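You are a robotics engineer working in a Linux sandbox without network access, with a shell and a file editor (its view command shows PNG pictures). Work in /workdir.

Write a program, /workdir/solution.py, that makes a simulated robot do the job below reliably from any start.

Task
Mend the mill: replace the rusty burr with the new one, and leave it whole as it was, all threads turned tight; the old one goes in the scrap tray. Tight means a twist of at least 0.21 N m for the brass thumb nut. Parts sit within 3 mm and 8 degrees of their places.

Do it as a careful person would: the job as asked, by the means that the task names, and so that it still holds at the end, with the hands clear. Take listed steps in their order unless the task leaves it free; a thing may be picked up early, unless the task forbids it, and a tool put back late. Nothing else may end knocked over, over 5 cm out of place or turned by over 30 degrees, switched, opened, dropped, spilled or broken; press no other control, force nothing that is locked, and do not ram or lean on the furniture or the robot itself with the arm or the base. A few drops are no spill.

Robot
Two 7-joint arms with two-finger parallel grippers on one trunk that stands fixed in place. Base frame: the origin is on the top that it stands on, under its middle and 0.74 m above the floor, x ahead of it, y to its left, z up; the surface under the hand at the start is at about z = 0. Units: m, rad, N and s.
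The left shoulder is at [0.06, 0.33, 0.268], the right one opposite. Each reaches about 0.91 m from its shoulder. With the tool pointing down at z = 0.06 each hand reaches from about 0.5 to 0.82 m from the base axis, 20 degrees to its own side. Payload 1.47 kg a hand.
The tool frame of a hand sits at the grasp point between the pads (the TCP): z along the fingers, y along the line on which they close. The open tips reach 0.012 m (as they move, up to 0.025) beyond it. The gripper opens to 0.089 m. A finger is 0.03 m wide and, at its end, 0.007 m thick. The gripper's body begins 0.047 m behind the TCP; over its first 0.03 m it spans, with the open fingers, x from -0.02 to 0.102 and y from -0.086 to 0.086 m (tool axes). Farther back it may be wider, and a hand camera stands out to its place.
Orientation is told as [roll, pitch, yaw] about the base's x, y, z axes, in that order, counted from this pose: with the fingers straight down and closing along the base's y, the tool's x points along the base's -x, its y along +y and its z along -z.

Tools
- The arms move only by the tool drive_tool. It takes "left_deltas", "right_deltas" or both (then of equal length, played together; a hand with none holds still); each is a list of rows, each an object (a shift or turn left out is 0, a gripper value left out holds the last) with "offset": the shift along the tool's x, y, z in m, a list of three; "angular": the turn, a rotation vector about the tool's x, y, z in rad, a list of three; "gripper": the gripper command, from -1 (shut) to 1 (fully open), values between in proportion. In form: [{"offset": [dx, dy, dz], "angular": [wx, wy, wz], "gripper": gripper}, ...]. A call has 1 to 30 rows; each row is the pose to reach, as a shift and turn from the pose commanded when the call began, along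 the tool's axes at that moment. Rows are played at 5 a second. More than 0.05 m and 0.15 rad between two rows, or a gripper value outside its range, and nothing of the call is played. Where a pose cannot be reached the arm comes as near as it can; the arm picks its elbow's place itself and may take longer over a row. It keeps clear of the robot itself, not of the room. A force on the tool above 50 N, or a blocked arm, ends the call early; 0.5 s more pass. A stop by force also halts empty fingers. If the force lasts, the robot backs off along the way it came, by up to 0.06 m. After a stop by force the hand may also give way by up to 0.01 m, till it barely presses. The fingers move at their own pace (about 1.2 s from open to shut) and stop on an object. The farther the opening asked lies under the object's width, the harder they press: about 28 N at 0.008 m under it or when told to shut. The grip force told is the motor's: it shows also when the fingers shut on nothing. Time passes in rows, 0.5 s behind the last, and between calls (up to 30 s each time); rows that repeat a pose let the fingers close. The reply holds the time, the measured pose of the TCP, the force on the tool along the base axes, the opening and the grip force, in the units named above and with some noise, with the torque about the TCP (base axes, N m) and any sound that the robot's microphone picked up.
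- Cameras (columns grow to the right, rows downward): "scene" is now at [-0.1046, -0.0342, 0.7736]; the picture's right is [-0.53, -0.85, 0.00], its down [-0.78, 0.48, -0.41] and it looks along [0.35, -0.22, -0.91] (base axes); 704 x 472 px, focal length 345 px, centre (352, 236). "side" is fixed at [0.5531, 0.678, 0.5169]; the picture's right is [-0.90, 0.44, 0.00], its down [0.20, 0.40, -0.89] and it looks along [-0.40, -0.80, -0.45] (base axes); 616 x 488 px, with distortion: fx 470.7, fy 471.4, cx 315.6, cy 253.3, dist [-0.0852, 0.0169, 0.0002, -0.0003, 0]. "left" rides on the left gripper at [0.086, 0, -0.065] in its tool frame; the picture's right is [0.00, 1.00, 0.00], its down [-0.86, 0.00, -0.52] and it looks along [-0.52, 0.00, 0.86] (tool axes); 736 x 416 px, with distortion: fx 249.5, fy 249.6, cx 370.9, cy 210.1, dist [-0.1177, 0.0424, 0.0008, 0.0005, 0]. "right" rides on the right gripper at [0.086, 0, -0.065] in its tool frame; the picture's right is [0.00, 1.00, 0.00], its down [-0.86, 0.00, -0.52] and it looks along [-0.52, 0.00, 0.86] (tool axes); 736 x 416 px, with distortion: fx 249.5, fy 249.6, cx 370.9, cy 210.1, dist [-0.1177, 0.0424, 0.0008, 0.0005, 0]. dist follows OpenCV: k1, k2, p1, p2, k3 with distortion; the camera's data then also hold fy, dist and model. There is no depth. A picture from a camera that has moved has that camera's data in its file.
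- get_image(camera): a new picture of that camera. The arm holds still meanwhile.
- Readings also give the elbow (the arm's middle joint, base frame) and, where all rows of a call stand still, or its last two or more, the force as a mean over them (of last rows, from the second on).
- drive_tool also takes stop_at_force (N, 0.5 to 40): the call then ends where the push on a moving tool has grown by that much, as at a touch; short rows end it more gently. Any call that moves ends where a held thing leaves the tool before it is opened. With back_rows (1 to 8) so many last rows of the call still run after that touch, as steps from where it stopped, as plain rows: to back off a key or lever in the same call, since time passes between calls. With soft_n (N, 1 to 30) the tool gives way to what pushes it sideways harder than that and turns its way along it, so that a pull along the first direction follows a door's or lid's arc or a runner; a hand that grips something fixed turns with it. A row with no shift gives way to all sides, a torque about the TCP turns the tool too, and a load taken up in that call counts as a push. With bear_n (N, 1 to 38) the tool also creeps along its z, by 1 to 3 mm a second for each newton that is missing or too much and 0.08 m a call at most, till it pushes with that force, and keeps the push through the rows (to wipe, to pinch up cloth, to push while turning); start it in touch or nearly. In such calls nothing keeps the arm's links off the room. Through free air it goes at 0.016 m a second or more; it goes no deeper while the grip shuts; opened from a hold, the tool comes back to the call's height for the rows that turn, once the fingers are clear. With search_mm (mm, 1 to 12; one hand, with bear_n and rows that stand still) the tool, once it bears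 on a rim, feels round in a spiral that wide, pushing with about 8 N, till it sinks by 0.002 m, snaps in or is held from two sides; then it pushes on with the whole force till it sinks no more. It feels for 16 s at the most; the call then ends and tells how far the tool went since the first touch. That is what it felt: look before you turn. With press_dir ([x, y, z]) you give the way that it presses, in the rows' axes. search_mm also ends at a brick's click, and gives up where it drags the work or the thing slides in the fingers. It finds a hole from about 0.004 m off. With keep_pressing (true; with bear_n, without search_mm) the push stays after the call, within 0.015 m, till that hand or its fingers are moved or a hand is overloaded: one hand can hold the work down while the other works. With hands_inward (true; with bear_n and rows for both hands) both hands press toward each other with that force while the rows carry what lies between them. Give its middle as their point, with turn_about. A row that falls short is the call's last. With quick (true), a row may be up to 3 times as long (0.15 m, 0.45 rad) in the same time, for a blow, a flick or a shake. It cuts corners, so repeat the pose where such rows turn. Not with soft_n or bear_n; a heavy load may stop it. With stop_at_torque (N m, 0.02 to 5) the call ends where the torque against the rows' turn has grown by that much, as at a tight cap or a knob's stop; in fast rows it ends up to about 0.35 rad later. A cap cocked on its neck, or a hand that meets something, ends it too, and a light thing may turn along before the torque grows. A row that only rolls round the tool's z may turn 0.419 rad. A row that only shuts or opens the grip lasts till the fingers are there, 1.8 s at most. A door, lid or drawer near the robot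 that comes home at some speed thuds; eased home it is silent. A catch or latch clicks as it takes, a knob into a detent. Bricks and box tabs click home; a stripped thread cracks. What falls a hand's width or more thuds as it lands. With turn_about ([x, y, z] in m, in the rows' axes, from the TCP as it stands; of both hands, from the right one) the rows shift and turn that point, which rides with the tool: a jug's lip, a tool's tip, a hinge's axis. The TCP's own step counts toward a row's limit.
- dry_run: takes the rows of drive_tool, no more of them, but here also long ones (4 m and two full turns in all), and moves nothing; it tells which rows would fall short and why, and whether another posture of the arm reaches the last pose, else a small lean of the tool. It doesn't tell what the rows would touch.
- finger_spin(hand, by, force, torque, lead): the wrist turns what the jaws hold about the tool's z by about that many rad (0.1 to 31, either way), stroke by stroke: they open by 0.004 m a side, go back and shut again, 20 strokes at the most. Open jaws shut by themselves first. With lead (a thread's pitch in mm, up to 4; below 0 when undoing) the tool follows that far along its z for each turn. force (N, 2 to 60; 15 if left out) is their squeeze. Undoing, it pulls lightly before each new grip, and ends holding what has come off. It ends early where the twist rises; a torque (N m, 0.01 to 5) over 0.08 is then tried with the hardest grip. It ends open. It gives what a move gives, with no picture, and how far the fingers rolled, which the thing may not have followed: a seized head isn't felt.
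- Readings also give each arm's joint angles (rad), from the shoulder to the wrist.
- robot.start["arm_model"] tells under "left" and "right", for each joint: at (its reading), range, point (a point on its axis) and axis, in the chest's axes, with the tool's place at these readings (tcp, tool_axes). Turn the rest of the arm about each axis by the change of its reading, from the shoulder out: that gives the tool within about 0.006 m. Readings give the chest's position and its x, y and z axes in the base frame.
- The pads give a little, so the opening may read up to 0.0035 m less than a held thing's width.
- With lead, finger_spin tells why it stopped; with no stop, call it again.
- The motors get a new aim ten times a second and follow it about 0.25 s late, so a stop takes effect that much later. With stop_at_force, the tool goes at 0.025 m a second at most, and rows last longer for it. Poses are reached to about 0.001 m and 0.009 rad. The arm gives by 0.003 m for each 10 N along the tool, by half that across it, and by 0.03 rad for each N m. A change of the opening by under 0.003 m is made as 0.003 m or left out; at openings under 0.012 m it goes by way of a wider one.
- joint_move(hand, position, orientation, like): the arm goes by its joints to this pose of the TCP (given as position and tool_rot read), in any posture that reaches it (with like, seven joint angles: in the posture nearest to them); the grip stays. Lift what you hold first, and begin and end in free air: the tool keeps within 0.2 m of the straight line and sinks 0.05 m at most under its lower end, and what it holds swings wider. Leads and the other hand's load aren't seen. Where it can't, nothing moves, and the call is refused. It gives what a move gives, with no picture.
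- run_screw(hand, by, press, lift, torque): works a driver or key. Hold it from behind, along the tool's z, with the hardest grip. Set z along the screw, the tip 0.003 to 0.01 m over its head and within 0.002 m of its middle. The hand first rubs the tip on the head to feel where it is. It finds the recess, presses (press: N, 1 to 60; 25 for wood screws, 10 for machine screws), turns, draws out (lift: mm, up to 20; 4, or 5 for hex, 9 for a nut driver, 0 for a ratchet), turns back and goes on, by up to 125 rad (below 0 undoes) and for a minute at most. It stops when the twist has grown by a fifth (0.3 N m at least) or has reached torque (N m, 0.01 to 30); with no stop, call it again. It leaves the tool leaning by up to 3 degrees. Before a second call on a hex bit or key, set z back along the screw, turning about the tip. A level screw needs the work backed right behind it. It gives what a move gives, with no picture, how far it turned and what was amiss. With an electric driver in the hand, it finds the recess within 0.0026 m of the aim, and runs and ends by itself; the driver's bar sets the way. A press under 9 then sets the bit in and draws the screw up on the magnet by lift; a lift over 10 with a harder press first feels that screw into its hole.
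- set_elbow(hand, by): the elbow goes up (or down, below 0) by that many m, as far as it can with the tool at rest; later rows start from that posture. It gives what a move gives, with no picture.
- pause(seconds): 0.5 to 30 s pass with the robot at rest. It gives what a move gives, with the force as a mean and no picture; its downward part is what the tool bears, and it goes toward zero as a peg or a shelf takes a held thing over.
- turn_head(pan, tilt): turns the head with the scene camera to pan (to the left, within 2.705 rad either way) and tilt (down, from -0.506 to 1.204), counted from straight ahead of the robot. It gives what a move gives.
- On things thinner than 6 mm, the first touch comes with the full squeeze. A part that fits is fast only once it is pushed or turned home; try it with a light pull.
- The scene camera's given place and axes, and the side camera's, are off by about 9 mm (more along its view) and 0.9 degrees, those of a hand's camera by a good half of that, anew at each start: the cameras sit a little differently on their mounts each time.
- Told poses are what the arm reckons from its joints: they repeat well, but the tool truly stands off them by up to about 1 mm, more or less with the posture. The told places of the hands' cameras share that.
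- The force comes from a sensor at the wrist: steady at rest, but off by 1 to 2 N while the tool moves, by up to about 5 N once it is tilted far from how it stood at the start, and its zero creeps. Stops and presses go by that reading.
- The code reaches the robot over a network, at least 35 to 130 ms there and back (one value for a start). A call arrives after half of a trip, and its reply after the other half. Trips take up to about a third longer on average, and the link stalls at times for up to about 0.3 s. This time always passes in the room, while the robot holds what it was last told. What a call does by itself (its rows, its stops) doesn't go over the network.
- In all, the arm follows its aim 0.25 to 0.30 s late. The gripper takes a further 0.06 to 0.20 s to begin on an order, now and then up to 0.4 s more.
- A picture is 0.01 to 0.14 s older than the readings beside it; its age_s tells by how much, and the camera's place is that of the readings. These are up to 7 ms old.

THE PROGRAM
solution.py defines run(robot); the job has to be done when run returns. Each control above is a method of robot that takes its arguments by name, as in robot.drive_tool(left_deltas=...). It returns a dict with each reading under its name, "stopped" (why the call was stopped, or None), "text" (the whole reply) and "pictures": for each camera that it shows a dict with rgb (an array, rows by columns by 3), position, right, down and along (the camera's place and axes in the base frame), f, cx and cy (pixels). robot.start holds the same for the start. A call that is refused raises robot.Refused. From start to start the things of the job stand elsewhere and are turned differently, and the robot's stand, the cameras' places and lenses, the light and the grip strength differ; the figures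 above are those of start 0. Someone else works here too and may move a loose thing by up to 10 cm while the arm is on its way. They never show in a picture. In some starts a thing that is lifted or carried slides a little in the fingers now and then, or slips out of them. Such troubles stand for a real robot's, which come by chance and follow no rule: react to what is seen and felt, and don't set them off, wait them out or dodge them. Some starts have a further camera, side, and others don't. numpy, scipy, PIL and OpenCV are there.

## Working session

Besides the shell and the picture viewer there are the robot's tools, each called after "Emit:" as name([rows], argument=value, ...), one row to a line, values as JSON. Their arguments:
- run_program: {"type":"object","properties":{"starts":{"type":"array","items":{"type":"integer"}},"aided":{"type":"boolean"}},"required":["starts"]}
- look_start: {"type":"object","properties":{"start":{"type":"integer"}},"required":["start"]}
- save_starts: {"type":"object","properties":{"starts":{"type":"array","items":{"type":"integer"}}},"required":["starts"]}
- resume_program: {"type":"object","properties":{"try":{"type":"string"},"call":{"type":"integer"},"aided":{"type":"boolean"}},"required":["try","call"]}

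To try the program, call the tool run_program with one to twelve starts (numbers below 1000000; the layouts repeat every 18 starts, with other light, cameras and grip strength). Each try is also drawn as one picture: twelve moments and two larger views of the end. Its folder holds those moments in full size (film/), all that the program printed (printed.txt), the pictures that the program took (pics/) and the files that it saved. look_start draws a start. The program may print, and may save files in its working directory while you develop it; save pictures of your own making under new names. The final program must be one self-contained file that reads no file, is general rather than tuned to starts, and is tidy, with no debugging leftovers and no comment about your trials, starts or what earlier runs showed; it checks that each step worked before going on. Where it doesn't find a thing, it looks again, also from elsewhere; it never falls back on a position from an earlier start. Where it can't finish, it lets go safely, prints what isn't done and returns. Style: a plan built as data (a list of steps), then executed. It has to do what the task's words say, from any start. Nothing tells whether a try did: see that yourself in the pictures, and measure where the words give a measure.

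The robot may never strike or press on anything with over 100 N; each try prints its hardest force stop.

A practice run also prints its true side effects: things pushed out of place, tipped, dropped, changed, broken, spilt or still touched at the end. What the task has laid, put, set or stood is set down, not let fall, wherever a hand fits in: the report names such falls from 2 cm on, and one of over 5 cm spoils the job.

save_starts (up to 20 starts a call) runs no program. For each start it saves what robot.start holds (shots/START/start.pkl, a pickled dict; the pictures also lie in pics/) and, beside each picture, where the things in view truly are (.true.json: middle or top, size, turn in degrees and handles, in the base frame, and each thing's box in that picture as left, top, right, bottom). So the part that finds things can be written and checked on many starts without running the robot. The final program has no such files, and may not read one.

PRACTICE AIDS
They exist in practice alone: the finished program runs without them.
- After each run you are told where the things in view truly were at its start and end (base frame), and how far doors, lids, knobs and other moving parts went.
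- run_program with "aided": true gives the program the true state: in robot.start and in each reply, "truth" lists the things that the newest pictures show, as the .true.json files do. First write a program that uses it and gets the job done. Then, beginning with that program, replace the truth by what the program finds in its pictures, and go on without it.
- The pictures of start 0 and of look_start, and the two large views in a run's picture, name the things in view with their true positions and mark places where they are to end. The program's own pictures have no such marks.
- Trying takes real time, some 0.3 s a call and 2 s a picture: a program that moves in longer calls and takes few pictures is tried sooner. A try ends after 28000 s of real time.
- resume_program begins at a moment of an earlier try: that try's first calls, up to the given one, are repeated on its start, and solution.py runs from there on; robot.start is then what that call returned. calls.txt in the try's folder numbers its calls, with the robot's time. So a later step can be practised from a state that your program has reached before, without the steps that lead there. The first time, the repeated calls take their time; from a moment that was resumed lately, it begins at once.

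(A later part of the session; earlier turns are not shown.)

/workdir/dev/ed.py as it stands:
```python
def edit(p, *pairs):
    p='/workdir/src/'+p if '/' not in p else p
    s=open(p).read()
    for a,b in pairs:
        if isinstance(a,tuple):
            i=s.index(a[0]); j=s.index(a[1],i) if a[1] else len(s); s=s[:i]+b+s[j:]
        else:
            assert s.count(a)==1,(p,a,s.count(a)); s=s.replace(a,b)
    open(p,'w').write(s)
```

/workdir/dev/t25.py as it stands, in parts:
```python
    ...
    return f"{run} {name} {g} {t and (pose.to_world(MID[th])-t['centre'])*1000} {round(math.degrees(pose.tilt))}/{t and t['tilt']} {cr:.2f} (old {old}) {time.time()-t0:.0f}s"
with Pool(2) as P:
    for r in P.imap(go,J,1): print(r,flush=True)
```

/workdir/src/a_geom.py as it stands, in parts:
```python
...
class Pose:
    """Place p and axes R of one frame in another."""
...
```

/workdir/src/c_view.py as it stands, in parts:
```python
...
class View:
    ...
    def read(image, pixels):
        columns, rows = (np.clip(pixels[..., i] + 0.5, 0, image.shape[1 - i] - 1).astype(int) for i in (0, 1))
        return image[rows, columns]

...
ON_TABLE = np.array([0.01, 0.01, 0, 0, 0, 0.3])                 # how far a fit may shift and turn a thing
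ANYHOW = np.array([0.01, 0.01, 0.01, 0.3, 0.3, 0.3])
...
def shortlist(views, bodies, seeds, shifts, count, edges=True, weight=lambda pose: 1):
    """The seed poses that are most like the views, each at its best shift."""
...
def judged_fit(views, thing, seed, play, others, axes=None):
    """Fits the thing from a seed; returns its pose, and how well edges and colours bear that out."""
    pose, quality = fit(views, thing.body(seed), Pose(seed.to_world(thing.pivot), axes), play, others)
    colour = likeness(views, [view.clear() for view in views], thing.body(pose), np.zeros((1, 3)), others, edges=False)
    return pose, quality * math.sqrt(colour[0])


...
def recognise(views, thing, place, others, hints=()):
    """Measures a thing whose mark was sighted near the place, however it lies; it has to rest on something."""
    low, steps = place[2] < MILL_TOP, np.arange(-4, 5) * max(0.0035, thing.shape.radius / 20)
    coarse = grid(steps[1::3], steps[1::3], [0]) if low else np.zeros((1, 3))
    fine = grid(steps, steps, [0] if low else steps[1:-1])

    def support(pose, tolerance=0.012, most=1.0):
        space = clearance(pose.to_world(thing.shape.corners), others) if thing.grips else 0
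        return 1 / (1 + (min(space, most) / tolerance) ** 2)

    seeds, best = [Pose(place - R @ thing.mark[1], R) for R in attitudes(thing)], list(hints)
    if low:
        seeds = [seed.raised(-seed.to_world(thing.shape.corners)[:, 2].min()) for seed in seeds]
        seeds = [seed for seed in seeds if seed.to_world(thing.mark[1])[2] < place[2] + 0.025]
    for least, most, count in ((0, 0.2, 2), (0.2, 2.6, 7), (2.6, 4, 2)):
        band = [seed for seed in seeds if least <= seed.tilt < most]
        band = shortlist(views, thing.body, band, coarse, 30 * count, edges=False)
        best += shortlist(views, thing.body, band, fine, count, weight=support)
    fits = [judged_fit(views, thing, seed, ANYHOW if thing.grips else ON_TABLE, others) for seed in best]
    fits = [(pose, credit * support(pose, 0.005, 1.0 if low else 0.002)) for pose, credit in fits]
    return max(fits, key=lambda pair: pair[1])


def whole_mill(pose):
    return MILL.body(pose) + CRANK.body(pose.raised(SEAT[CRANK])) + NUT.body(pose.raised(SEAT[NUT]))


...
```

```bash
cd /workdir && export OMP_NUM_THREADS=1; python3 - <<'EOF'
import sys; sys.path.insert(0,'dev')
from ed import edit
edit('c_view.py',
 ('''        best += shortlist(views, thing.body, band, fine, count, weight=support)
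''','''        band = shortlist(views, thing.body, band, fine, 5 * count, weight=support)
        best += shortlist(views, thing.body, band, fine, count, weight=support)
'''),('if low else steps[1:-1])','if low else steps)'))
s=open('dev/t25.py').read().replace("with Pool(2)","if len(sys.argv)>1: J=[j for j in J if any(j[0].endswith(a) for a in sys.argv[1:])]\nwith Pool(2)")
open('dev/t25.py','w').write(s)
EOF
timeout 570 python3 dev/t25.py 4_start1 203 204 206 209
```

```text
014_start1 crank [26, 27, 28] [-0.   0.9  1.6] 2/0 0.53 (old 0.77) 9s
018_start203 new burr [22, 23, 24] [ 0.3 -0.1 -0. ] 0/0 0.69 (old 0.69) 6s
018_start203 thumb nut [35, 36, 37] [-0.2 -0.2  0.2] 40/40 0.61 (old 0.41) 8s
018_start203 thumb nut [38, 39, 40] [-0.5 -0.2  0.1] 40/40 0.60 (old 0.54) 9s
018_start204 thumb nut [9, 10, 11] [ 1.1 -0.  -0.4] 8/8 0.58 (old 0.59) 8s
018_start204 thumb nut [19, 20, 21] [ 1.3 -0.7  0.6] 6/0 0.78 (old 0.78) 4s
018_start206 new burr [22, 23, 24] [-1.4 -2.6  4.4] 37/22 0.33 (old 0.29) 67s
018_start206 new burr [25, 26, 27] [ 0.  -0.  -0.8] 21/22 0.51 (old 0.25) 20s
018_start206 new burr [28, 29, 30] [-0.2 -0.5 -0.4] 22/22 0.50 (old 0.21) 34s
018_start209 thumb nut [9, 10, 11] [-0.2  2.  -0.3] 2/0 0.63 (old 0.55) 4s
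018_start209 thumb nut [12, 13, 14] [ 0.2 -0.3 -0.7] 0/0 0.74 (old 0.75) 4s
```

```bash
cd /workdir && export OMP_NUM_THREADS=1; python3 - <<'EOF'
import sys; sys.path.insert(0,'dev')
from ed import edit
edit('c_view.py',
 (('''    fits = [judged_fit(views, thing, seed, ANYHOW''','def whole_mill'),'''    return judged(max(map(judged, best), key=lambda pair: pair[1])[0])


'''),
 ('''    seeds, best = [Pose(place''','''    def judged(seed):
        pose, credit = judged_fit(views, thing, seed, ANYHOW if thing.grips else ON_TABLE, others)
        return pose, credit * support(pose, 0.005, 1.0 if low else 0.002)

    seeds, best = [Pose(place'''))
EOF
timeout 570 python3 dev/t25.py 4_start1 201
cat > dev/cases.json <<'EOF'
{"208": [["crank", 1, "at", "mill", 0.02, 0.01, 0.19, 0.0]],
 "212": [["crank", 1, "at", "mill", -0.01, 0.03, 0.18, 0.0]],
 "213": [["crank", 2, "at", "mill", 0.0, -0.01, 0.185, 0.0]],
 "214": [["crank", 1, "at", "mill", 0.06, 0.04, 0.17, 0.1]],
 "215": [["crank", 2, "at", "mill", -0.07, -0.02, 0.16, 0.0]],
 "216": [["new", 1, "at", "mill", 0.015, 0.02, 0.18, 0.0]],
 "217": [["new", 1, "at", "mill", -0.05, 0.02, 0.16, 0.0]],
 "218": [["old", 1, "at", "mill", 0.0, 0.025, 0.18, 0.0]],
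 "219": [["nut", 1, "at", "mill", 0.006, 0.008, 0.19, 0.0]],
 "220": [["nut", 2, "at", "mill", -0.012, 0.004, 0.19, 0.0]],
 "221": [["nut", 2, "at", "mill", 0.0, 0.055, 0.17, 0.0]],
 "222": [["old", 1, "at", "tray", 0.02, 0.0, 0.12, 0.0], ["new", 1, "at", "tray", -0.04, 0.02, 0.07, 0.0]]}
EOF
dev/mk.sh dev/hooks.py dev/inject.py
```

```text
014_start1 crank [26, 27, 28] [-0.5  0.3  0.5] 0/0 0.79 (old 0.77) 9s
018_start201 crank [15, 16, 17] [1.6 1.  0.5] 82/81 0.60 (old 0.6) 9s
018_start201 crank [18, 19, 20] [1.3 1.2 0.3] 81/81 0.51 (old 0.4) 9s
1687 solution.py
```

Emit:
run_program(starts=[208,212,213,214,215,216,217,218,219,220,221,222], aided=true)

```text
start 208: the program ran to its end; ended at 905 s after 326 calls; force stops 0; side effects: none; picture: runs/019_start208/film.png
truly, at the start (base frame, m): coffee mill middle [0.22, -0.151, 0.083], turned -85.0 degrees; new burr middle [0.297, -0.397, 0.029], turned -163.0 degrees; mill crank middle [0.224, -0.19, 0.161], turned -85.0 degrees; brass thumb nut middle [0.22, -0.151, 0.162], turned -85.0 degrees; rusty burr middle [0.22, -0.151, 0.123], turned -85.0 degrees; scrap top [0.396, -0.268, 0.004], turned 124.0 degrees; leaflet middle [0.618, 0.123, 0.133], turned -110.0 degrees; scrap tray middle [0.396, -0.268, 0.013], turned 124.0 degrees
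truly, at the end (base frame, m): coffee mill middle [0.22, -0.152, 0.083], turned -85.0 degrees; new burr middle [0.297, -0.397, 0.029], turned -163.0 degrees; mill crank middle [0.268, -0.154, 0.088], turned -176.0 degrees; brass thumb nut middle [0.27, 0.119, 0.009], turned 86.0 degrees; rusty burr middle [0.22, -0.151, 0.123], turned -85.0 degrees; scrap top [0.396, -0.268, 0.004], turned 124.0 degrees; scrap tray middle [0.396, -0.268, 0.013], turned 124.0 degrees
[212] setback: (injected) the part slipped in the fingers
[293] setback: the crank is not where it was
[373] setback: the crank is not where it was
[452] setback: the crank is not where it was
[533] setback: the crank is not where it was
[612] setback: the crank is not where it was
[677] setback: the crank is not where it was
[752] setback: the crank is not where it was
[827] setback: the crank is not where it was
[896] setback: the crank is not where it was
[905] Not done: lift the crank off and lay it aside; put the rusty burr in the scrap tray; put t
t=905 pics=77 cpu=541 mem=302

start 212: the program ran to its end; ended at 591 s after 297 calls; force stops 0; side effects: none; picture: runs/019_start212/film.png
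truly, at the start (base frame, m): coffee mill middle [0.213, -0.078, 0.083], turned -72.0 degrees; new burr middle [0.086, -0.193, 0.029], turned 90.0 degrees; mill crank middle [0.225, -0.115, 0.161], turned -72.0 degrees; brass thumb nut middle [0.213, -0.078, 0.162], turned -72.0 degrees; rusty burr middle [0.213, -0.078, 0.123], turned -72.0 degrees; scrap top [0.262, -0.276, 0.004], turned 92.0 degrees; leaflet middle [0.487, 0.189, 0.133], turned -102.0 degrees
truly, at the end (base frame, m): coffee mill middle [0.214, -0.079, 0.083], turned -73.0 degrees; new burr middle [0.214, -0.079, 0.123], turned 49.0 degrees; mill crank middle [0.225, -0.115, 0.161], turned -73.0 degrees; brass thumb nut middle [0.214, -0.079, 0.162], turned -142.0 degrees; rusty burr middle [0.263, -0.277, 0.033], turned -119.0 degrees; scrap top [0.262, -0.276, 0.004], turned 92.0 degrees; scrap tray middle [0.262, -0.276, 0.013], turned 92.0 degrees
[208] setback: (injected) the part slipped in the fingers
[592] The mill is mended.
t=592 pics=46 cpu=82 mem=300

start 213: the program ran to its end; ended at 566 s after 293 calls; force stops 0; side effects: none; picture: runs/019_start213/film.png
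truly, at the start (base frame, m): coffee mill middle [0.229, 0.06, 0.083], turned -105.0 degrees; new burr middle [0.394, 0.186, 0.029], turned -110.0 degrees; mill crank middle [0.219, 0.023, 0.161], turned -105.0 degrees; brass thumb nut middle [0.229, 0.06, 0.162], turned -105.0 degrees; rusty burr middle [0.229, 0.06, 0.123], turned -105.0 degrees; scrap top [0.29, -0.19, 0.004], turned -90.0 degrees; scrap tray middle [0.29, -0.19, 0.013], turned -90.0 degrees
truly, at the end (base frame, m): coffee mill middle [0.229, 0.06, 0.083], turned -105.0 degrees; new burr middle [0.23, 0.061, 0.123], turned -104.0 degrees; mill crank middle [0.219, 0.024, 0.161], turned -106.0 degrees; brass thumb nut middle [0.229, 0.06, 0.162], turned -165.0 degrees; rusty burr middle [0.292, -0.19, 0.033], turned -126.0 degrees; scrap top [0.29, -0.19, 0.004], turned -90.0 degrees; leaflet middle [0.46, 0.543, 0.133], turned -107.0 degrees
[303] setback: (injected) the part slipped in the fingers
[566] The mill is mended.
t=566 pics=44 cpu=41 mem=301

start 214: the program ran to its end; ended at 557 s after 278 calls; force stops 0; side effects: none; picture: runs/019_start214/film.png
truly, at the start (base frame, m): coffee mill middle [0.375, -0.208, 0.083], turned -93.0 degrees; new burr middle [0.329, -0.336, 0.029], turned -113.0 degrees; mill crank middle [0.373, -0.246, 0.161], turned -93.0 degrees; brass thumb nut middle [0.375, -0.208, 0.162], turned -93.0 degrees; rusty burr middle [0.375, -0.208, 0.123], turned -93.0 degrees; scrap top [0.29, -0.44, 0.004], turned -90.0 degrees; scrap tray middle [0.29, -0.44, 0.013], turned -90.0 degrees; leaflet middle [0.477, 0.242, 0.133], turned -95.0 degrees
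truly, at the end (base frame, m): coffee mill middle [0.375, -0.208, 0.083], turned -93.0 degrees; new burr middle [0.375, -0.208, 0.123], turned 29.0 degrees; mill crank middle [0.373, -0.246, 0.161], turned -93.0 degrees; brass thumb nut middle [0.375, -0.208, 0.162], turned -152.0 degrees; rusty burr middle [0.29, -0.438, 0.033], turned -132.0 degrees; scrap top [0.29, -0.44, 0.004], turned -90.0 degrees; scrap tray middle [0.29, -0.44, 0.013], turned -90.0 degrees
[214] setback: (injected) the part slipped in the fingers
[557] The mill is mended.
t=557 pics=42 cpu=49 mem=301

start 215: the program ran to its end; ended at 776 s after 463 calls; force stops 0; side effects: none; picture: runs/019_start215/film.png
truly, at the start (base frame, m): coffee mill middle [0.22, 0.079, 0.083], turned -45.0 degrees; new burr middle [0.413, 0.054, 0.029], turned -11.0 degrees; mill crank middle [0.248, 0.052, 0.161], turned -45.0 degrees; brass thumb nut middle [0.22, 0.079, 0.162], turned -45.0 degrees; rusty burr middle [0.22, 0.079, 0.123], turned -45.0 degrees; scrap top [0.34, -0.14, 0.004], turned -90.0 degrees; leaflet middle [0.507, 0.467, 0.133], turned -107.0 degrees; scrap tray middle [0.34, -0.14, 0.013], turned -90.0 degrees
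truly, at the end (base frame, m): coffee mill middle [0.22, 0.074, 0.083], turned -41.0 degrees; new burr middle [0.221, 0.074, 0.123], turned 20.0 degrees; mill crank middle [0.175, 0.162, 0.015], turned -123.0 degrees; brass thumb nut middle [0.491, -0.28, 0.009], turned 52.0 degrees; rusty burr middle [0.341, -0.142, 0.033], turned -79.0 degrees; scrap top [0.34, -0.14, 0.004], turned -90.0 degrees; leaflet middle [0.507, 0.467, 0.133], turned -107.0 degrees
[209] setback: the part slipped in the fingers
[335] setback: (injected) the part slipped in the fingers
[384] setback: the fingers did not get hold of the crank
[432] setback: the fingers did not get hold of the crank
[480] setback: the fingers did not get hold of the crank
[528] setback: the fingers did not get hold of the crank
[575] setback: the fingers did not get hold of the crank
[624] setback: the fingers did not get hold of the crank
[672] setback: the fingers did not get hold of the crank
[723] setback: the fingers did not get hold of the crank
[769] setback: the fingers did not get hold of the crank
[776] Not done: put the crank back on; start the thumb nut on its thread; screw the thumb nut ti
t=776 pics=101 cpu=191 mem=295

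start 216: the program ran to its end; ended at 727 s after 337 calls; force stops 0; side effects: none; picture: runs/019_start216/film.png
truly, at the start (base frame, m): coffee mill middle [0.198, -0.071, 0.083], turned -47.0 degrees; new burr middle [0.274, -0.232, 0.029], turned -103.0 degrees; mill crank middle [0.225, -0.099, 0.161], turned -47.0 degrees; brass thumb nut middle [0.198, -0.071, 0.162], turned -47.0 degrees; rusty burr middle [0.198, -0.071, 0.123], turned -47.0 degrees; scrap top [0.24, -0.49, 0.004], turned -90.0 degrees; scrap tray middle [0.24, -0.49, 0.013], turned -90.0 degrees; leaflet middle [0.533, 0.096, 0.133], turned -97.0 degrees
truly, at the end (base frame, m): coffee mill middle [0.198, -0.071, 0.083], turned -47.0 degrees; new burr middle [0.198, -0.071, 0.123], turned -105.0 degrees; mill crank middle [0.224, -0.099, 0.161], turned -47.0 degrees; brass thumb nut middle [0.198, -0.071, 0.162], turned -108.0 degrees; rusty burr middle [0.241, -0.489, 0.033], turned -155.0 degrees; scrap top [0.24, -0.49, 0.004], turned -90.0 degrees
[269] setback: (injected) the part slipped in the fingers
[344] setback: the fingers did not get hold of the new burr
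[424] setback: the part slipped in the fingers
[727] The mill is mended.
t=727 pics=58 cpu=165 mem=307

start 217: the program ran to its end; ended at 561 s after 298 calls; force stops 0; side effects: none; picture: runs/019_start217/film.png
truly, at the start (base frame, m): coffee mill middle [0.293, 0.072, 0.083], turned -88.0 degrees; new burr middle [0.421, -0.06, 0.029], turned 48.0 degrees; mill crank middle [0.294, 0.033, 0.161], turned -88.0 degrees; brass thumb nut middle [0.293, 0.072, 0.162], turned -88.0 degrees; rusty burr middle [0.293, 0.072, 0.123], turned -88.0 degrees; scrap top [0.34, -0.24, 0.004], turned -90.0 degrees; leaflet middle [0.525, 0.313, 0.133], turned -92.0 degrees; scrap tray middle [0.34, -0.24, 0.013], turned -90.0 degrees
truly, at the end (base frame, m): coffee mill middle [0.293, 0.072, 0.083], turned -88.0 degrees; new burr middle [0.292, 0.072, 0.123], turned -84.0 degrees; mill crank middle [0.295, 0.034, 0.161], turned -86.0 degrees; brass thumb nut middle [0.293, 0.072, 0.162], turned -99.0 degrees; rusty burr middle [0.342, -0.241, 0.033], turned -117.0 degrees; scrap top [0.34, -0.24, 0.004], turned -90.0 degrees; leaflet middle [0.525, 0.313, 0.133], turned -92.0 degrees
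[249] setback: (injected) the part slipped in the fingers
[381] setback: the thumb nut is not where it was
[561] The mill is mended.
t=561 pics=48 cpu=44 mem=298

start 218: the program ran to its end; ended at 629 s after 304 calls; force stops 0; side effects: none; picture: runs/019_start218/film.png
truly, at the start (base frame, m): coffee mill middle [0.383, -0.267, 0.083], turned -77.0 degrees; new burr middle [0.249, -0.294, 0.029], turned 53.0 degrees; mill crank middle [0.392, -0.305, 0.161], turned -77.0 degrees; brass thumb nut middle [0.383, -0.267, 0.162], turned -77.0 degrees; rusty burr middle [0.383, -0.267, 0.123], turned -77.0 degrees; scrap top [0.34, -0.49, 0.004], turned -90.0 degrees; scrap tray middle [0.34, -0.49, 0.013], turned -90.0 degrees; leaflet middle [0.587, 0.058, 0.133], turned -103.0 degrees
truly, at the end (base frame, m): coffee mill middle [0.383, -0.267, 0.083], turned -77.0 degrees; new burr middle [0.384, -0.267, 0.123], turned -17.0 degrees; mill crank middle [0.394, -0.304, 0.161], turned -75.0 degrees; brass thumb nut middle [0.383, -0.267, 0.162], turned -135.0 degrees; rusty burr middle [0.341, -0.489, 0.033], turned -111.0 degrees; scrap top [0.34, -0.49, 0.004], turned -90.0 degrees; scrap tray middle [0.34, -0.49, 0.013], turned -90.0 degrees
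[231] setback: (injected) the part slipped in the fingers
[629] The mill is mended.
t=629 pics=51 cpu=137 mem=300

start 219: the program ran to its end; ended at 634 s after 341 calls; force stops 0; side effects: none; picture: runs/019_start219/film.png
truly, at the start (base frame, m): coffee mill middle [0.188, 0.016, 0.083], turned -92.0 degrees; new burr middle [0.308, -0.008, 0.029], turned 117.0 degrees; mill crank middle [0.187, -0.023, 0.161], turned -92.0 degrees; brass thumb nut middle [0.188, 0.016, 0.162], turned -92.0 degrees; rusty burr middle [0.188, 0.016, 0.123], turned -92.0 degrees; scrap top [0.336, -0.176, 0.004], turned -146.0 degrees; scrap tray middle [0.336, -0.176, 0.013], turned -146.0 degrees
truly, at the end (base frame, m): coffee mill middle [0.188, 0.016, 0.083], turned -91.0 degrees; new burr middle [0.188, 0.016, 0.123], turned -151.0 degrees; mill crank middle [0.186, -0.022, 0.161], turned -93.0 degrees; brass thumb nut middle [0.188, 0.016, 0.162], turned -165.0 degrees; rusty burr middle [0.343, -0.18, 0.033], turned -125.0 degrees; scrap top [0.342, -0.182, 0.004], turned -143.0 degrees; leaflet middle [0.546, 0.463, 0.133], turned -88.0 degrees; scrap tray middle [0.342, -0.182, 0.013], turned -143.0 degrees
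[185] setback: (injected) the part slipped in the fingers
[343] setback: the fingers did not get hold of the thumb nut
[457] setback: the thumb nut is not where it was
[634] The mill is mended.
t=634 pics=59 cpu=62 mem=299

start 220: the program ran to its end; ended at 578 s after 305 calls; force stops 0; side effects: none; picture: runs/019_start220/film.png
truly, at the start (base frame, m): coffee mill middle [0.135, -0.149, 0.083], turned -41.0 degrees; new burr middle [0.364, -0.373, 0.029], turned 16.0 degrees; mill crank middle [0.165, -0.175, 0.161], turned -41.0 degrees; brass thumb nut middle [0.135, -0.149, 0.162], turned -41.0 degrees; rusty burr middle [0.135, -0.149, 0.123], turned -41.0 degrees; scrap top [0.309, -0.474, 0.004], turned 175.0 degrees; leaflet middle [0.531, 0.166, 0.133], turned -99.0 degrees; scrap tray middle [0.309, -0.474, 0.013], turned 175.0 degrees
truly, at the end (base frame, m): coffee mill middle [0.135, -0.149, 0.083], turned -41.0 degrees; new burr middle [0.135, -0.149, 0.123], turned 80.0 degrees; mill crank middle [0.163, -0.175, 0.161], turned -42.0 degrees; brass thumb nut middle [0.135, -0.149, 0.162], turned 175.0 degrees; rusty burr middle [0.31, -0.475, 0.033], turned -143.0 degrees; scrap top [0.309, -0.474, 0.004], turned 175.0 degrees
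[328] setback: (injected) the part slipped in the fingers
[578] The mill is mended.
t=578 pics=49 cpu=45 mem=304

start 221: the program ran to its end; ended at 734 s after 411 calls; force stops 0; side effects: cm nut was dropped, not set down; cm rusty was dropped, not set down; picture: runs/019_start221/film.png
truly, at the start (base frame, m): coffee mill middle [0.313, -0.21, 0.083], turned -142.0 degrees; new burr middle [0.257, -0.413, 0.029], turned 84.0 degrees; mill crank middle [0.283, -0.234, 0.161], turned -142.0 degrees; brass thumb nut middle [0.313, -0.21, 0.162], turned -142.0 degrees; rusty burr middle [0.313, -0.21, 0.123], turned -142.0 degrees; scrap top [0.29, -0.54, 0.004], turned -90.0 degrees; scrap tray middle [0.29, -0.54, 0.013], turned -90.0 degrees; leaflet middle [0.583, -0.025, 0.133], turned -83.0 degrees
truly, at the end (base frame, m): coffee mill middle [0.311, -0.21, 0.083], turned -145.0 degrees; new burr middle [0.312, -0.21, 0.123], turned 159.0 degrees; mill crank middle [0.281, -0.234, 0.161], turned -143.0 degrees; brass thumb nut middle [0.311, -0.21, 0.163], turned 6.0 degrees; rusty burr middle [0.291, -0.54, 0.033], turned -155.0 degrees; scrap top [0.29, -0.54, 0.004], turned -90.0 degrees; leaflet middle [0.586, -0.025, 0.133], turned -84.0 degrees
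[215] setback: the part slipped in the fingers
[221] setback: the part slipped in the fingers
[387] setback: the part slipped in the fingers
[470] setback: (injected) the part slipped in the fingers
[504] setback: the part slipped in the fingers
[734] The mill is mended.
t=734 pics=73 cpu=65 mem=300

start 222: the program ran to its end; ended at 854 s after 467 calls; force stops 0; side effects: cm rusty was dropped, not set down; picture: runs/019_start222/film.png
truly, at the start (base frame, m): coffee mill middle [0.32, -0.196, 0.083], turned -103.0 degrees; new burr middle [0.4, -0.402, 0.029], turned -144.0 degrees; mill crank middle [0.311, -0.234, 0.161], turned -103.0 degrees; brass thumb nut middle [0.32, -0.196, 0.162], turned -103.0 degrees; rusty burr middle [0.32, -0.196, 0.123], turned -103.0 degrees; scrap top [0.263, -0.446, 0.004], turned 125.0 degrees; leaflet middle [0.598, 0.012, 0.133], turned -85.0 degrees; scrap tray middle [0.263, -0.446, 0.013], turned 125.0 degrees
truly, at the end (base frame, m): coffee mill middle [0.308, -0.181, 0.083], turned -46.0 degrees; new burr middle [0.309, -0.18, 0.123], turned -135.0 degrees; mill crank middle [0.281, -0.207, 0.161], turned -137.0 degrees; brass thumb nut middle [0.308, -0.181, 0.162], turned 149.0 degrees; rusty burr middle [0.229, -0.436, 0.033], turned -110.0 degrees; scrap top [0.263, -0.447, 0.004], turned 125.0 degrees
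[194] setback: the thumb nut does not come off
[216] setback: the mill is not where it was
[320] setback: (injected) the part slipped in the fingers
[344] setback: the new burr is not where it was
[387] setback: (injected) the part slipped in the fingers
[586] setback: the new burr is not to be seen
[854] The mill is mended.
t=854 pics=94 cpu=132 mem=325
```

```bash
cd /workdir && sed -n '/== lay_aside thumb/,/== lay_aside crank/p' runs/019_start222/log.txt | cut -c1-150 | sed -n '1,34p;76,100p'
```

```text
[36] == lay_aside thumb nut
[54]   #22 set_jaws/1 p(320.0,-196.6,205.1) tw-2.00 ln(0.00,0.00) F(0.2,0.1,0.0) Tz0.02 w46.6 q3=0.8 
[58]   #23 go/18 p(319.9,-196.7,300.7) tw0.09 ln(0.00,-0.00) F(0.0,-0.1,0.0) Tz0.0 w46.6 q3=0.4 
[58]   #24 pic 7 confirm
[58]     track mill (320,-196,0) y-103 t0 err(0.1,-0.1,0.0,0.5,0.0) credit 0.69 0.2s
[58]     track thumb nut (320,-196,153) y-102 t0 err(-0.3,-0.5,-0.2,0.0,0.0) credit 0.69 0.0s
[62]   #25 touch/16 p(320.0,-196.5,220.9) tw0.09 ln(0.00,-0.00) F(0.1,-0.2,0.0) Tz0.02 w46.6 q3=0.4 
[62]   #26 pic 8 confirm
[62]     track mill (320,-196,0) y-103 t0 err(0.1,-0.2,0.0,0.4,0.0) credit 0.62 0.2s
[62]     track thumb nut (320,-196,154) y-106 t0 err(-0.1,-0.5,0.5,0.0,0.0) credit 0.72 0.0s
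[65]   #27 touch/9 p(319.8,-196.7,180.5) tw0.09 ln(0.00,-0.00) F(0.1,-0.1,0.0) Tz0.01 w46.6 q3=0.5 
[67]   #28 set_jaws/1 p(319.6,-196.5,180.5) tw0.09 ln(0.00,-0.00) F(0.0,0.2,0.2) Tz0.04 w28.9 q3=0.5 
[68]   #29 touch/3 p(319.6,-196.5,180.5) tw0.09 ln(0.00,-0.00) F(1.0,-0.6,-0.1) Tz-0.07 w28.9 q3=0.5 S 3: the force on the tool changed by as much as 
[69]   #30 line/1 p(319.6,-196.5,180.5) tw0.09 ln(0.00,0.00) F(0.2,-1.0,-0.1) Tz0.21 w28.9 q3=0.5 
[70]   #31 set_jaws/1 p(319.6,-196.5,180.4) tw0.09 ln(0.00,0.00) F(0.0,-0.2,0.0) Tz0.01 w40.0 q3=0.5 
[72]   #32 roll/7 p(319.7,-196.4,181.0) tw-2.71 ln(-0.01,-0.00) F(0.2,-0.4,0.3) Tz0.01 w40.0 q3=0.9 
[73]   #33 line/1 p(319.9,-196.4,180.5) tw-2.71 ln(-0.01,0.00) F(0.1,-0.1,0.0) Tz0.01 w40.0 q3=0.9 
[74]   #34 set_jaws/1 p(319.7,-196.3,180.6) tw-2.71 ln(-0.01,0.00) F(-1.0,0.8,0.1) Tz0.0 w29.6 q3=0.9 
[77]   #35 roll/10 p(319.7,-196.3,180.5) tw-2.51 ln(-0.00,0.00) F(0.7,-0.1,0.0) Tz-0.05 w29.6 q3=0.9 
[80]   #36 roll/13 p(319.7,-196.5,181.4) tw2.69 ln(-0.00,-0.00) F(0.4,0.5,0.1) Tz-0.03 w29.6 q3=-0.1 
[82]   #37 touch/3 p(319.7,-196.5,181.4) tw2.69 ln(-0.00,-0.00) F(-1.5,-0.6,0.1) Tz0.03 w29.6 q3=-0.1 S 3: the force on the tool changed by as much as
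[83]   #38 line/1 p(319.8,-196.5,181.4) tw2.69 ln(0.00,0.01) F(0.5,0.1,-1.5) Tz-0.02 w29.6 q3=-0.1 
[84]   #39 set_jaws/1 p(320.2,-196.3,181.8) tw2.69 ln(0.00,0.01) F(0.0,-0.1,0.0) Tz0.0 w39.6 q3=-0.1 
[87]   #40 roll/14 p(319.9,-196.5,181.5) tw-2.71 ln(-0.00,0.00) F(0.0,-0.1,0.0) Tz0.01 w39.6 q3=0.9 
[88]   #41 line/1 p(320.2,-196.4,181.7) tw-2.70 ln(-0.00,0.01) F(0.0,0.0,-0.2) Tz0.02 w39.6 q3=0.9 
[90]   #42 set_jaws/1 p(320.0,-196.3,181.7) tw-2.70 ln(-0.00,0.01) F(-1.0,0.8,0.0) Tz0.03 w30.0 q3=0.9 
[93]   #43 roll/14 p(320.1,-196.7,182.7) tw2.70 ln(0.00,0.00) F(0.5,0.7,-1.4) Tz0.0 w29.6 q3=-0.1 
[94]   #44 touch/3 p(320.1,-196.7,182.6) tw2.70 ln(0.00,0.00) F(-0.3,-0.1,-0.1) Tz0.04 w29.6 q3=-0.1 S 3: the force on the tool changed by as much as 
[95]   #45 line/1 p(320.1,-196.7,182.6) tw2.70 ln(0.00,0.00) F(-0.1,0.0,-0.2) Tz0.03 w29.6 q3=-0.1 
[97]   #46 set_jaws/1 p(320.1,-196.7,182.6) tw2.69 ln(0.00,0.00) F(0.0,-0.1,-0.1) Tz0.02 w40.0 q3=-0.1 
[100]   #47 roll/14 p(320.1,-195.6,183.0) tw-2.70 ln(-0.00,0.00) F(0.1,0.1,-0.1) Tz0.0 w40.0 q3=0.9 
[101]   #48 line/1 p(320.0,-195.9,183.0) tw-2.71 ln(-0.00,0.00) F(0.2,-0.1,-0.1) Tz0.01 w40.0 q3=0.9 
[102]   #49 set_jaws/1 p(320.2,-196.0,183.1) tw-2.71 ln(-0.00,0.00) F(1.5,-0.9,0.1) Tz0.0 w29.2 q3=0.9 
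[106]   #50 roll/14 p(320.3,-196.5,184.0) tw2.70 ln(-0.00,-0.00) F(-0.3,0.1,0.7) Tz0.02 w29.2 q3=-0.1 
[181]   #92 roll/14 p(319.4,-196.4,190.7) tw2.70 ln(-0.00,0.00) F(-1.0,-0.4,0.3) Tz-0.22 w30.0 q3=-0.2 
[182]   #93 touch/3 p(319.4,-196.4,190.7) tw2.70 ln(-0.00,0.00) F(-0.3,-0.4,0.0) Tz-0.02 w30.0 q3=-0.2 S 3: the force on the tool changed by as much a
[183]   #94 line/1 p(319.4,-196.4,190.7) tw2.70 ln(0.00,0.00) F(-1.7,-2.3,1.0) Tz-0.18 w30.0 q3=-0.2 
[184]   #95 set_jaws/1 p(320.0,-195.6,190.7) tw2.71 ln(0.00,0.00) F(-0.1,-0.4,0.0) Tz0.01 w40.0 q3=-0.2 
[188]   #96 roll/14 p(320.0,-195.6,190.1) tw-2.71 ln(0.00,-0.00) F(0.1,-0.2,0.1) Tz0.01 w40.0 q3=0.8 
[188]   #97 line/1 p(320.1,-195.8,190.2) tw-2.70 ln(0.00,-0.00) F(0.1,-0.2,-0.1) Tz0.01 w40.0 q3=0.8 
[190]   #98 set_jaws/1 p(319.8,-195.6,190.2) tw-2.70 ln(0.01,-0.00) F(-1.2,0.5,0.0) Tz0.0 w29.6 q3=0.8 
[194]   #99 roll/14 p(325.9,-197.4,193.9) tw2.71 ln(0.00,-0.02) F(6.0,-0.6,-4.1) Tz0.0 w0.0 q3=-0.2 S 14: the held thing left the tool; the commanded 
[194] !! setback: the thumb nut does not come off
[196]   #100 set_jaws/1 p(327.5,-195.6,194.7) tw2.71 ln(0.00,-0.03) F(2.8,5.1,-0.6) Tz-0.14 w50.3 q3=-0.2 
[198]   #101 touch/9 p(324.4,-196.5,235.3) tw2.70 ln(0.00,-0.02) F(0.0,-0.1,-0.3) Tz0.02 w49.6 q3=-0.2 
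[200]   #103 set_jaws/1 p(324.4,-196.7,234.9) tw2.70 ln(0.00,-0.02) F(0.0,-0.1,-0.2) Tz0.01 w49.6 q3=-0.2 
[205]   #104 go/22 p(320.5,-196.3,311.4) tw0.04 ln(0.00,0.01) F(-0.4,0.1,-0.2) Tz0.01 w49.6 q3=0.3 
[205]   #105 pic 9 confirm
[205]     track mill (309,-187,-0) y-100 t0 err(1.1,-5.7,0.0,35.6,0.0) credit 0.21 0.1s
[208]   #107 views_from/14 p(319.5,-196.1,229.9) tw1.60 ln(0.00,0.01) F(0.2,-0.1,0.1) Tz0.01 w49.6 q3=0.0 
[208]   #108 pic 10 views_from
[212]   #110 views_from/13 p(319.8,-196.8,229.5) tw-0.00 ln(0.01,0.00) F(0.1,-0.2,-0.1) Tz0.0 w49.6 q3=0.3 
[212]   #111 pic 11 views_from
[216]   #113 views_from/13 p(319.9,-196.6,230.2) tw-1.60 ln(0.00,0.01) F(0.1,0.1,0.0) Tz0.02 w49.6 q3=0.6 
[216]   #114 pic 12 views_from
[216]     recognise mill (308,-181,-2) y44 t0 err(-0.2,0.5,-1.7,-0.0,0.0) credit 0.47 0.6s
[216] !! setback: the mill is not where it was
[219]   #115 set_jaws/1 p(319.9,-196.5,230.1) tw-1.60 ln(0.00,0.01) F(0.1,0.0,0.0) Tz0.01 w67.7 q3=0.6 
[220]   #117 set_jaws/1 p(319.9,-196.5,230.1) tw-1.60 ln(0.00,0.01) F(0.0,0.0,0.0) Tz0.02 w47.7 q3=0.6 
```

```bash
cd /workdir && grep -n -E '==|!!|\*\*' runs/019_start221/log.txt | cut -c1-100; sed -n '/== scrap/,/== seat_burr/p' runs/019_start221/log.txt | cut -c1-150 | grep -v 'pic '
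```

```text
2:[0] == park_left_arm
4:[5] == survey
24:[35] == lay_aside thumb nut
104:[177] == lay_aside crank
125:[201] == scrap rusty burr
138:[215] !! setback: the part slipped in the fingers
145:[221] !! setback: the part slipped in the fingers
225:[344] == seat_burr new burr
250:[373] == seat_crank
261:[387] !! setback: the part slipped in the fingers
298:[445] == start_nut
309:[459] ** accident thumb nut at ['mill', 0.0, 0.055, 0.17, 0.0]
315:[470] !! setback: (injected) the part slipped in the fingers
336:[504] !! setback: the part slipped in the fingers
401:[606] == tighten
458:[730] == inspect
466:[732] == withdraw
468:[734] !! The mill is mended.
[201] == scrap rusty burr
[203]   #112 set_jaws/1 p(465.1,-372.9,145.1) tw1.35 ln(-0.10,0.03) F(-0.1,0.3,-0.4) Tz0.0 w40.7 q3=-0.2 
[205]   #113 go/9 p(311.3,-210.4,269.5) tw-0.04 ln(-0.00,-0.00) F(-0.2,0.3,-0.3) Tz0.01 w40.7 q3=0.2 
[205]     track mill (313,-210,0) y-142 t0 err(0.4,0.4,0.0,0.1,0.0) credit 0.75 0.1s
[205]     track rusty burr (313,-210,95) y-140 t0 err(0.2,0.4,0.4,2.3,0.0) credit 0.38 0.1s
[209]   #115 touch/16 p(313.7,-209.6,189.9) tw-0.03 ln(-0.00,0.00) F(-0.2,0.3,-0.1) Tz0.01 w40.7 q3=0.2 
[209]     track mill (313,-210,0) y-142 t0 err(0.3,0.1,0.0,-0.0,0.0) credit 0.75 0.2s
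[209]     track rusty burr (313,-210,95) y-138 t0 err(0.4,0.3,0.4,3.6,0.0) credit 0.35 0.1s
[212]   #117 touch/9 p(313.6,-209.9,150.1) tw-0.03 ln(-0.00,0.00) F(0.0,-0.1,-0.3) Tz0.02 w40.7 q3=0.2 
[214]   #118 set_jaws/1 p(313.6,-210.0,149.9) tw-0.03 ln(-0.00,0.00) F(0.0,-0.1,-0.2) Tz0.0 w23.2 q3=0.2 
[215]   #119 touch/17 p(313.6,-210.0,175.0) tw-0.03 ln(-0.00,-0.00) F(-0.6,0.1,-1.6) Tz0.01 w15.3 q3=0.2 S 6: the held thing left the tool; the comman
[215] !! setback: the part slipped in the fingers
[216]   #120 set_jaws/1 p(313.6,-210.1,175.3) tw-0.03 ln(-0.00,0.00) F(-0.5,0.3,-1.7) Tz0.01 w15.3 q3=0.2 
[218]   #121 touch/10 p(313.9,-210.1,224.9) tw-0.03 ln(-0.00,0.00) F(0.2,0.2,-1.8) Tz0.0 w15.3 q3=0.2 
[218]     track rusty burr (324,-207,161) y-156 t2 err(9.1,3.3,11.4,29.8,2.2) credit 0.22 0.1s
[218]     track rusty burr (315,-210,153) y-163 t0 err(1.1,-0.4,3.9,22.8,0.0) credit 0.23 0.1s
[221]   #124 go/24 p(364.8,-296.8,212.9) tw-0.03 ln(-0.00,-0.00) F(-0.5,0.4,0.0) Tz0.01 w0.0 q3=0.1 S 6: the held thing left the tool; the commanded p
[221] !! setback: the part slipped in the fingers
[222]   #125 set_jaws/1 p(364.8,-296.9,212.8) tw-0.03 ln(-0.00,-0.00) F(-0.2,0.6,0.0) Tz0.01 w0.0 q3=0.1 
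[223]   #126 set_jaws/1 p(364.8,-296.8,212.8) tw-0.03 ln(-0.00,-0.00) F(-0.3,0.6,0.0) Tz0.01 w50.4 q3=0.1 
[226]   #128 views_from/14 p(364.8,-296.6,220.2) tw-1.60 ln(-0.00,-0.00) F(-0.5,0.7,0.0) Tz0.01 w50.4 q3=0.4 
[230]   #131 views_from/13 p(364.8,-296.5,219.8) tw0.00 ln(0.00,-0.00) F(-0.6,0.1,0.0) Tz0.02 w50.4 q3=0.1 
[233]   #134 views_from/13 p(364.5,-296.7,220.1) tw1.60 ln(0.00,-0.00) F(-0.4,0.6,0.0) Tz0.01 w50.4 q3=-0.2 
[233]     recognise rusty burr (291,-345,21) y40 t103 err(0.2,-0.1,0.8,23.3,1.7) credit 0.71 3.0s
[241]   #137 views_from/8 p(309.6,-330.2,176.6) tw0.80 ln(0.00,-0.00) F(-0.4,0.4,-0.2) Tz0.02 w50.4 q3=-0.1 
[243]   #140 views_from/7 p(309.9,-330.5,176.5) tw-0.00 ln(0.00,-0.00) F(-0.3,0.4,-0.3) Tz0.01 w50.4 q3=0.1 
[245]   #143 views_from/7 p(310.0,-330.4,177.1) tw-0.80 ln(0.00,-0.00) F(-0.3,0.3,0.1) Tz0.01 w50.4 q3=0.3 
[245]     recognise rusty burr (290,-345,19) y40 t101 err(-0.5,-0.2,-0.4,23.5,0.5) credit 0.67 3.7s
[253]   #146 set_jaws/1 p(310.0,-330.4,176.9) tw-0.80 ln(0.00,-0.00) F(-0.3,0.4,0.0) Tz0.01 w41.2 q3=0.3 
[259]   #147 go/24 p(263.1,-343.2,154.4) tw2.09 ln(0.26,-0.05) F(-0.6,0.9,0.1) Tz-0.02 w41.2 q3=-0.6 
[260]   #148 go/4 p(256.8,-344.7,150.7) tw2.45 ln(0.29,-0.05) F(-0.2,0.1,0.0) Tz0.0 w41.2 q3=-0.7 
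[260]     track rusty burr (290,-346,21) y40 t101 err(-0.5,-0.6,1.2,22.8,0.5) credit 0.76 0.1s
[264]   #150 touch/16 p(261.6,-322.4,74.4) tw2.33 ln(0.28,-0.08) F(-0.2,0.1,0.0) Tz0.0 w41.2 q3=-0.9 
[264]     track rusty burr (290,-345,21) y40 t101 err(-0.7,0.0,1.2,22.7,0.5) credit 0.53 0.2s
[268]   #152 touch/9 p(262.4,-321.8,37.5) tw2.33 ln(0.29,-0.09) F(0.2,0.5,0.4) Tz0.01 w41.2 q3=-1.5 S 9: the force on the tool changed by as much as w
[269]   #153 set_jaws/1 p(262.5,-322.0,38.3) tw2.33 ln(0.29,-0.09) F(-1.3,0.6,2.5) Tz-0.04 w23.2 q3=-1.5 
[271]   #154 touch/7 p(262.1,-321.0,67.6) tw2.32 ln(0.29,-0.09) F(-0.5,0.2,-2.3) Tz-0.02 w22.8 q3=-1.3 
[271]     track rusty burr (292,-344,48) y42 t101 err(0.0,-0.2,-0.4,17.7,0.0) credit 0.43 0.1s
[271]     track rusty burr (288,-343,55) y40 t102 err(-3.7,0.5,6.0,16.1,0.6) credit 0.37 0.1s
[278]   #157 go/29 p(240.6,-620.8,99.7) tw0.55 ln(0.06,-0.14) F(-0.3,0.2,-1.9) Tz0.01 w22.8 q3=-1.2 
[281]   #158 go/9 p(149.1,-705.4,60.2) tw0.00 ln(-0.00,-0.16) F(-0.1,0.4,-1.6) Tz0.01 w22.8 q3=-1.6 
[283]   #159 touch/14 p(149.0,-705.8,40.5) tw0.00 ln(-0.00,-0.16) F(0.2,-0.1,-2.1) Tz0.01 w22.4 q3=-1.9 S 9: the force on the tool changed by as much 
[284]   #160 set_jaws/1 p(149.2,-705.1,40.5) tw0.00 ln(-0.00,-0.16) F(0.1,0.1,-0.1) Tz0.01 w40.0 q3=-1.9 
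[286]   #161 release/6 p(146.0,-692.9,159.2) tw0.00 ln(-0.00,-0.16) F(-0.2,0.1,-0.2) Tz0.01 w40.0 q3=-1.0 
[286]     track rusty burr (141,-670,21) y-171 t101 err(0.3,0.3,1.2,19.6,0.4) credit 0.67 0.1s
[288]   #164 set_jaws/1 p(145.9,-693.2,159.2) tw0.00 ln(-0.00,-0.16) F(-0.3,0.2,-0.1) Tz0.0 w40.0 q3=-1.0 
[290]   #165 go/7 p(163.5,-763.2,137.1) tw0.00 ln(-0.00,0.60) F(-0.4,0.8,0.1) Tz-0.01 w40.0 q3=-2.2 
[290]     track rusty burr (141,-670,21) y-172 t101 err(0.6,0.0,1.2,19.1,0.4) credit 0.64 0.1s
[294]   #167 touch/16 p(153.0,-719.9,71.0) tw-0.01 ln(0.00,0.60) F(-0.2,0.3,0.2) Tz0.01 w40.0 q3=-2.2 
[294]     track rusty burr (141,-670,21) y-172 t101 err(0.6,-0.2,1.2,19.0,0.4) credit 0.50 0.1s
[296]   #169 touch/9 p(152.9,-719.9,30.5) tw-0.01 ln(0.01,0.60) F(-0.1,0.6,0.2) Tz0.01 w40.0 q3=-2.2 
[298]   #170 set_jaws/1 p(152.8,-720.1,30.6) tw-0.01 ln(0.01,0.60) F(-0.4,0.6,0.1) Tz0.01 w22.0 q3=-2.2 
[300]   #171 touch/6 p(153.0,-719.7,61.4) tw-0.01 ln(0.01,0.60) F(0.0,0.5,-1.9) Tz0.02 w22.0 q3=-2.2 
[300]     track rusty burr (143,-673,50) y-171 t98 err(0.8,-4.2,1.4,19.5,-2.5) credit 0.40 0.1s
[305]   #174 go/23 p(167.9,-713.9,70.6) tw-1.53 ln(-1.12,-0.03) F(0.1,0.4,-1.5) Tz0.06 w22.0 q3=-2.5 
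[308]   #175 touch/14 p(168.5,-714.8,50.7) tw-1.53 ln(-1.12,-0.03) F(-0.3,0.7,0.7) Tz0.08 w22.0 q3=-2.6 S 9: the force on the tool changed by as much 
[309]   #176 set_jaws/1 p(168.0,-713.6,50.9) tw-1.53 ln(-1.12,-0.03) F(0.0,0.5,0.5) Tz0.06 w39.6 q3=-2.6 
[311]   #177 release/6 p(236.8,-691.7,126.4) tw-1.71 ln(-1.11,0.17) F(0.1,0.6,0.5) Tz0.07 w39.6 q3=-2.5 
[311]     track rusty burr (149,-719,0) y121 t0 err(0.1,-0.3,-0.5,4.2,0.0) credit 0.60 0.1s
[316]   #179 go/23 p(236.5,-690.1,380.1) tw-0.00 ln(-0.00,-0.00) F(-0.6,0.0,-0.3) Tz0.01 w39.6 q3=-2.7 
[320]   #180 straighten/0 p(236.8,-691.8,379.7) tw-0.00 ln(0.00,0.00) F(-0.3,0.4,0.0) Tz0.01 w39.6 q3=-0.0 
[321]   #182 set_jaws/1 p(236.8,-691.9,379.6) tw-0.00 ln(0.00,0.00) F(-0.4,0.5,0.0) Tz0.01 w39.6 q3=-0.0 
[323]   #183 go/7 p(148.8,-719.5,175.8) tw0.06 ln(-0.00,0.00) F(-0.1,0.0,0.2) Tz0.01 w39.6 q3=-0.2 
[323]     track rusty burr (150,-719,-0) y116 t0 err(0.6,0.3,-0.5,-1.2,0.0) credit 0.57 0.2s
[327]   #185 touch/17 p(149.3,-719.1,96.5) tw0.06 ln(-0.00,0.00) F(0.3,0.1,-0.1) Tz0.01 w39.6 q3=-0.2 
[327]     track rusty burr (150,-719,0) y114 t0 err(0.5,-0.1,-0.5,-2.8,0.0) credit 0.55 0.1s
[330]   #187 touch/9 p(149.5,-718.9,56.2) tw0.06 ln(-0.00,0.00) F(-0.4,0.2,0.0) Tz0.01 w39.6 q3=-0.2 
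[331]   #188 set_jaws/1 p(149.5,-719.0,56.3) tw0.06 ln(-0.00,0.00) F(0.2,0.0,-0.1) Tz0.02 w22.0 q3=-0.2 
[333]   #189 touch/7 p(149.1,-719.0,86.3) tw0.06 ln(-0.00,0.00) F(-0.1,-0.1,-1.9) Tz0.0 w22.0 q3=-0.2 
[336]   #190 go/10 p(290.3,-540.0,180.0) tw-0.00 ln(0.00,0.00) F(0.1,0.2,-1.7) Tz0.0 w22.0 q3=0.1 
[336]     track scrap tray (291,-539,0) y89 t0 err(0.5,1.3,-0.5,-0.6,0.0) credit 0.70 0.1s
[336]     track rusty burr (290,-539,123) y145 t1 err(-0.3,0.4,-0.2,-0.3,0.8) credit 0.54 0.1s
[336]     track rusty burr (290,-540,123) y145 t0 err(-0.3,0.5,-0.6,-0.2,0.1) credit 0.53 0.1s
[338]   #194 go/6 p(291.0,-539.2,85.8) tw-0.00 ln(0.00,0.00) F(-0.1,0.2,-1.7) Tz0.01 w22.0 q3=0.1 
[341]   #195 touch/14 p(291.1,-539.1,60.3) tw-0.00 ln(0.00,0.00) F(-0.2,0.1,-1.7) Tz0.0 w22.0 q3=0.1 S 11: the force on the tool changed by as much as
[342]   #196 set_jaws/1 p(291.2,-539.2,60.4) tw-0.00 ln(0.00,0.00) F(0.1,0.2,0.2) Tz0.01 w40.0 q3=0.1 
[344]   #197 release/6 p(291.0,-538.9,180.5) tw-0.00 ln(0.00,0.00) F(0.0,-0.1,0.1) Tz0.01 w40.0 q3=0.1 
[344]     track rusty burr (291,-539,4) y144 t0 err(0.2,0.6,-0.5,-1.1,0.0) credit 0.48 0.1s
[344] == seat_burr new burr
```

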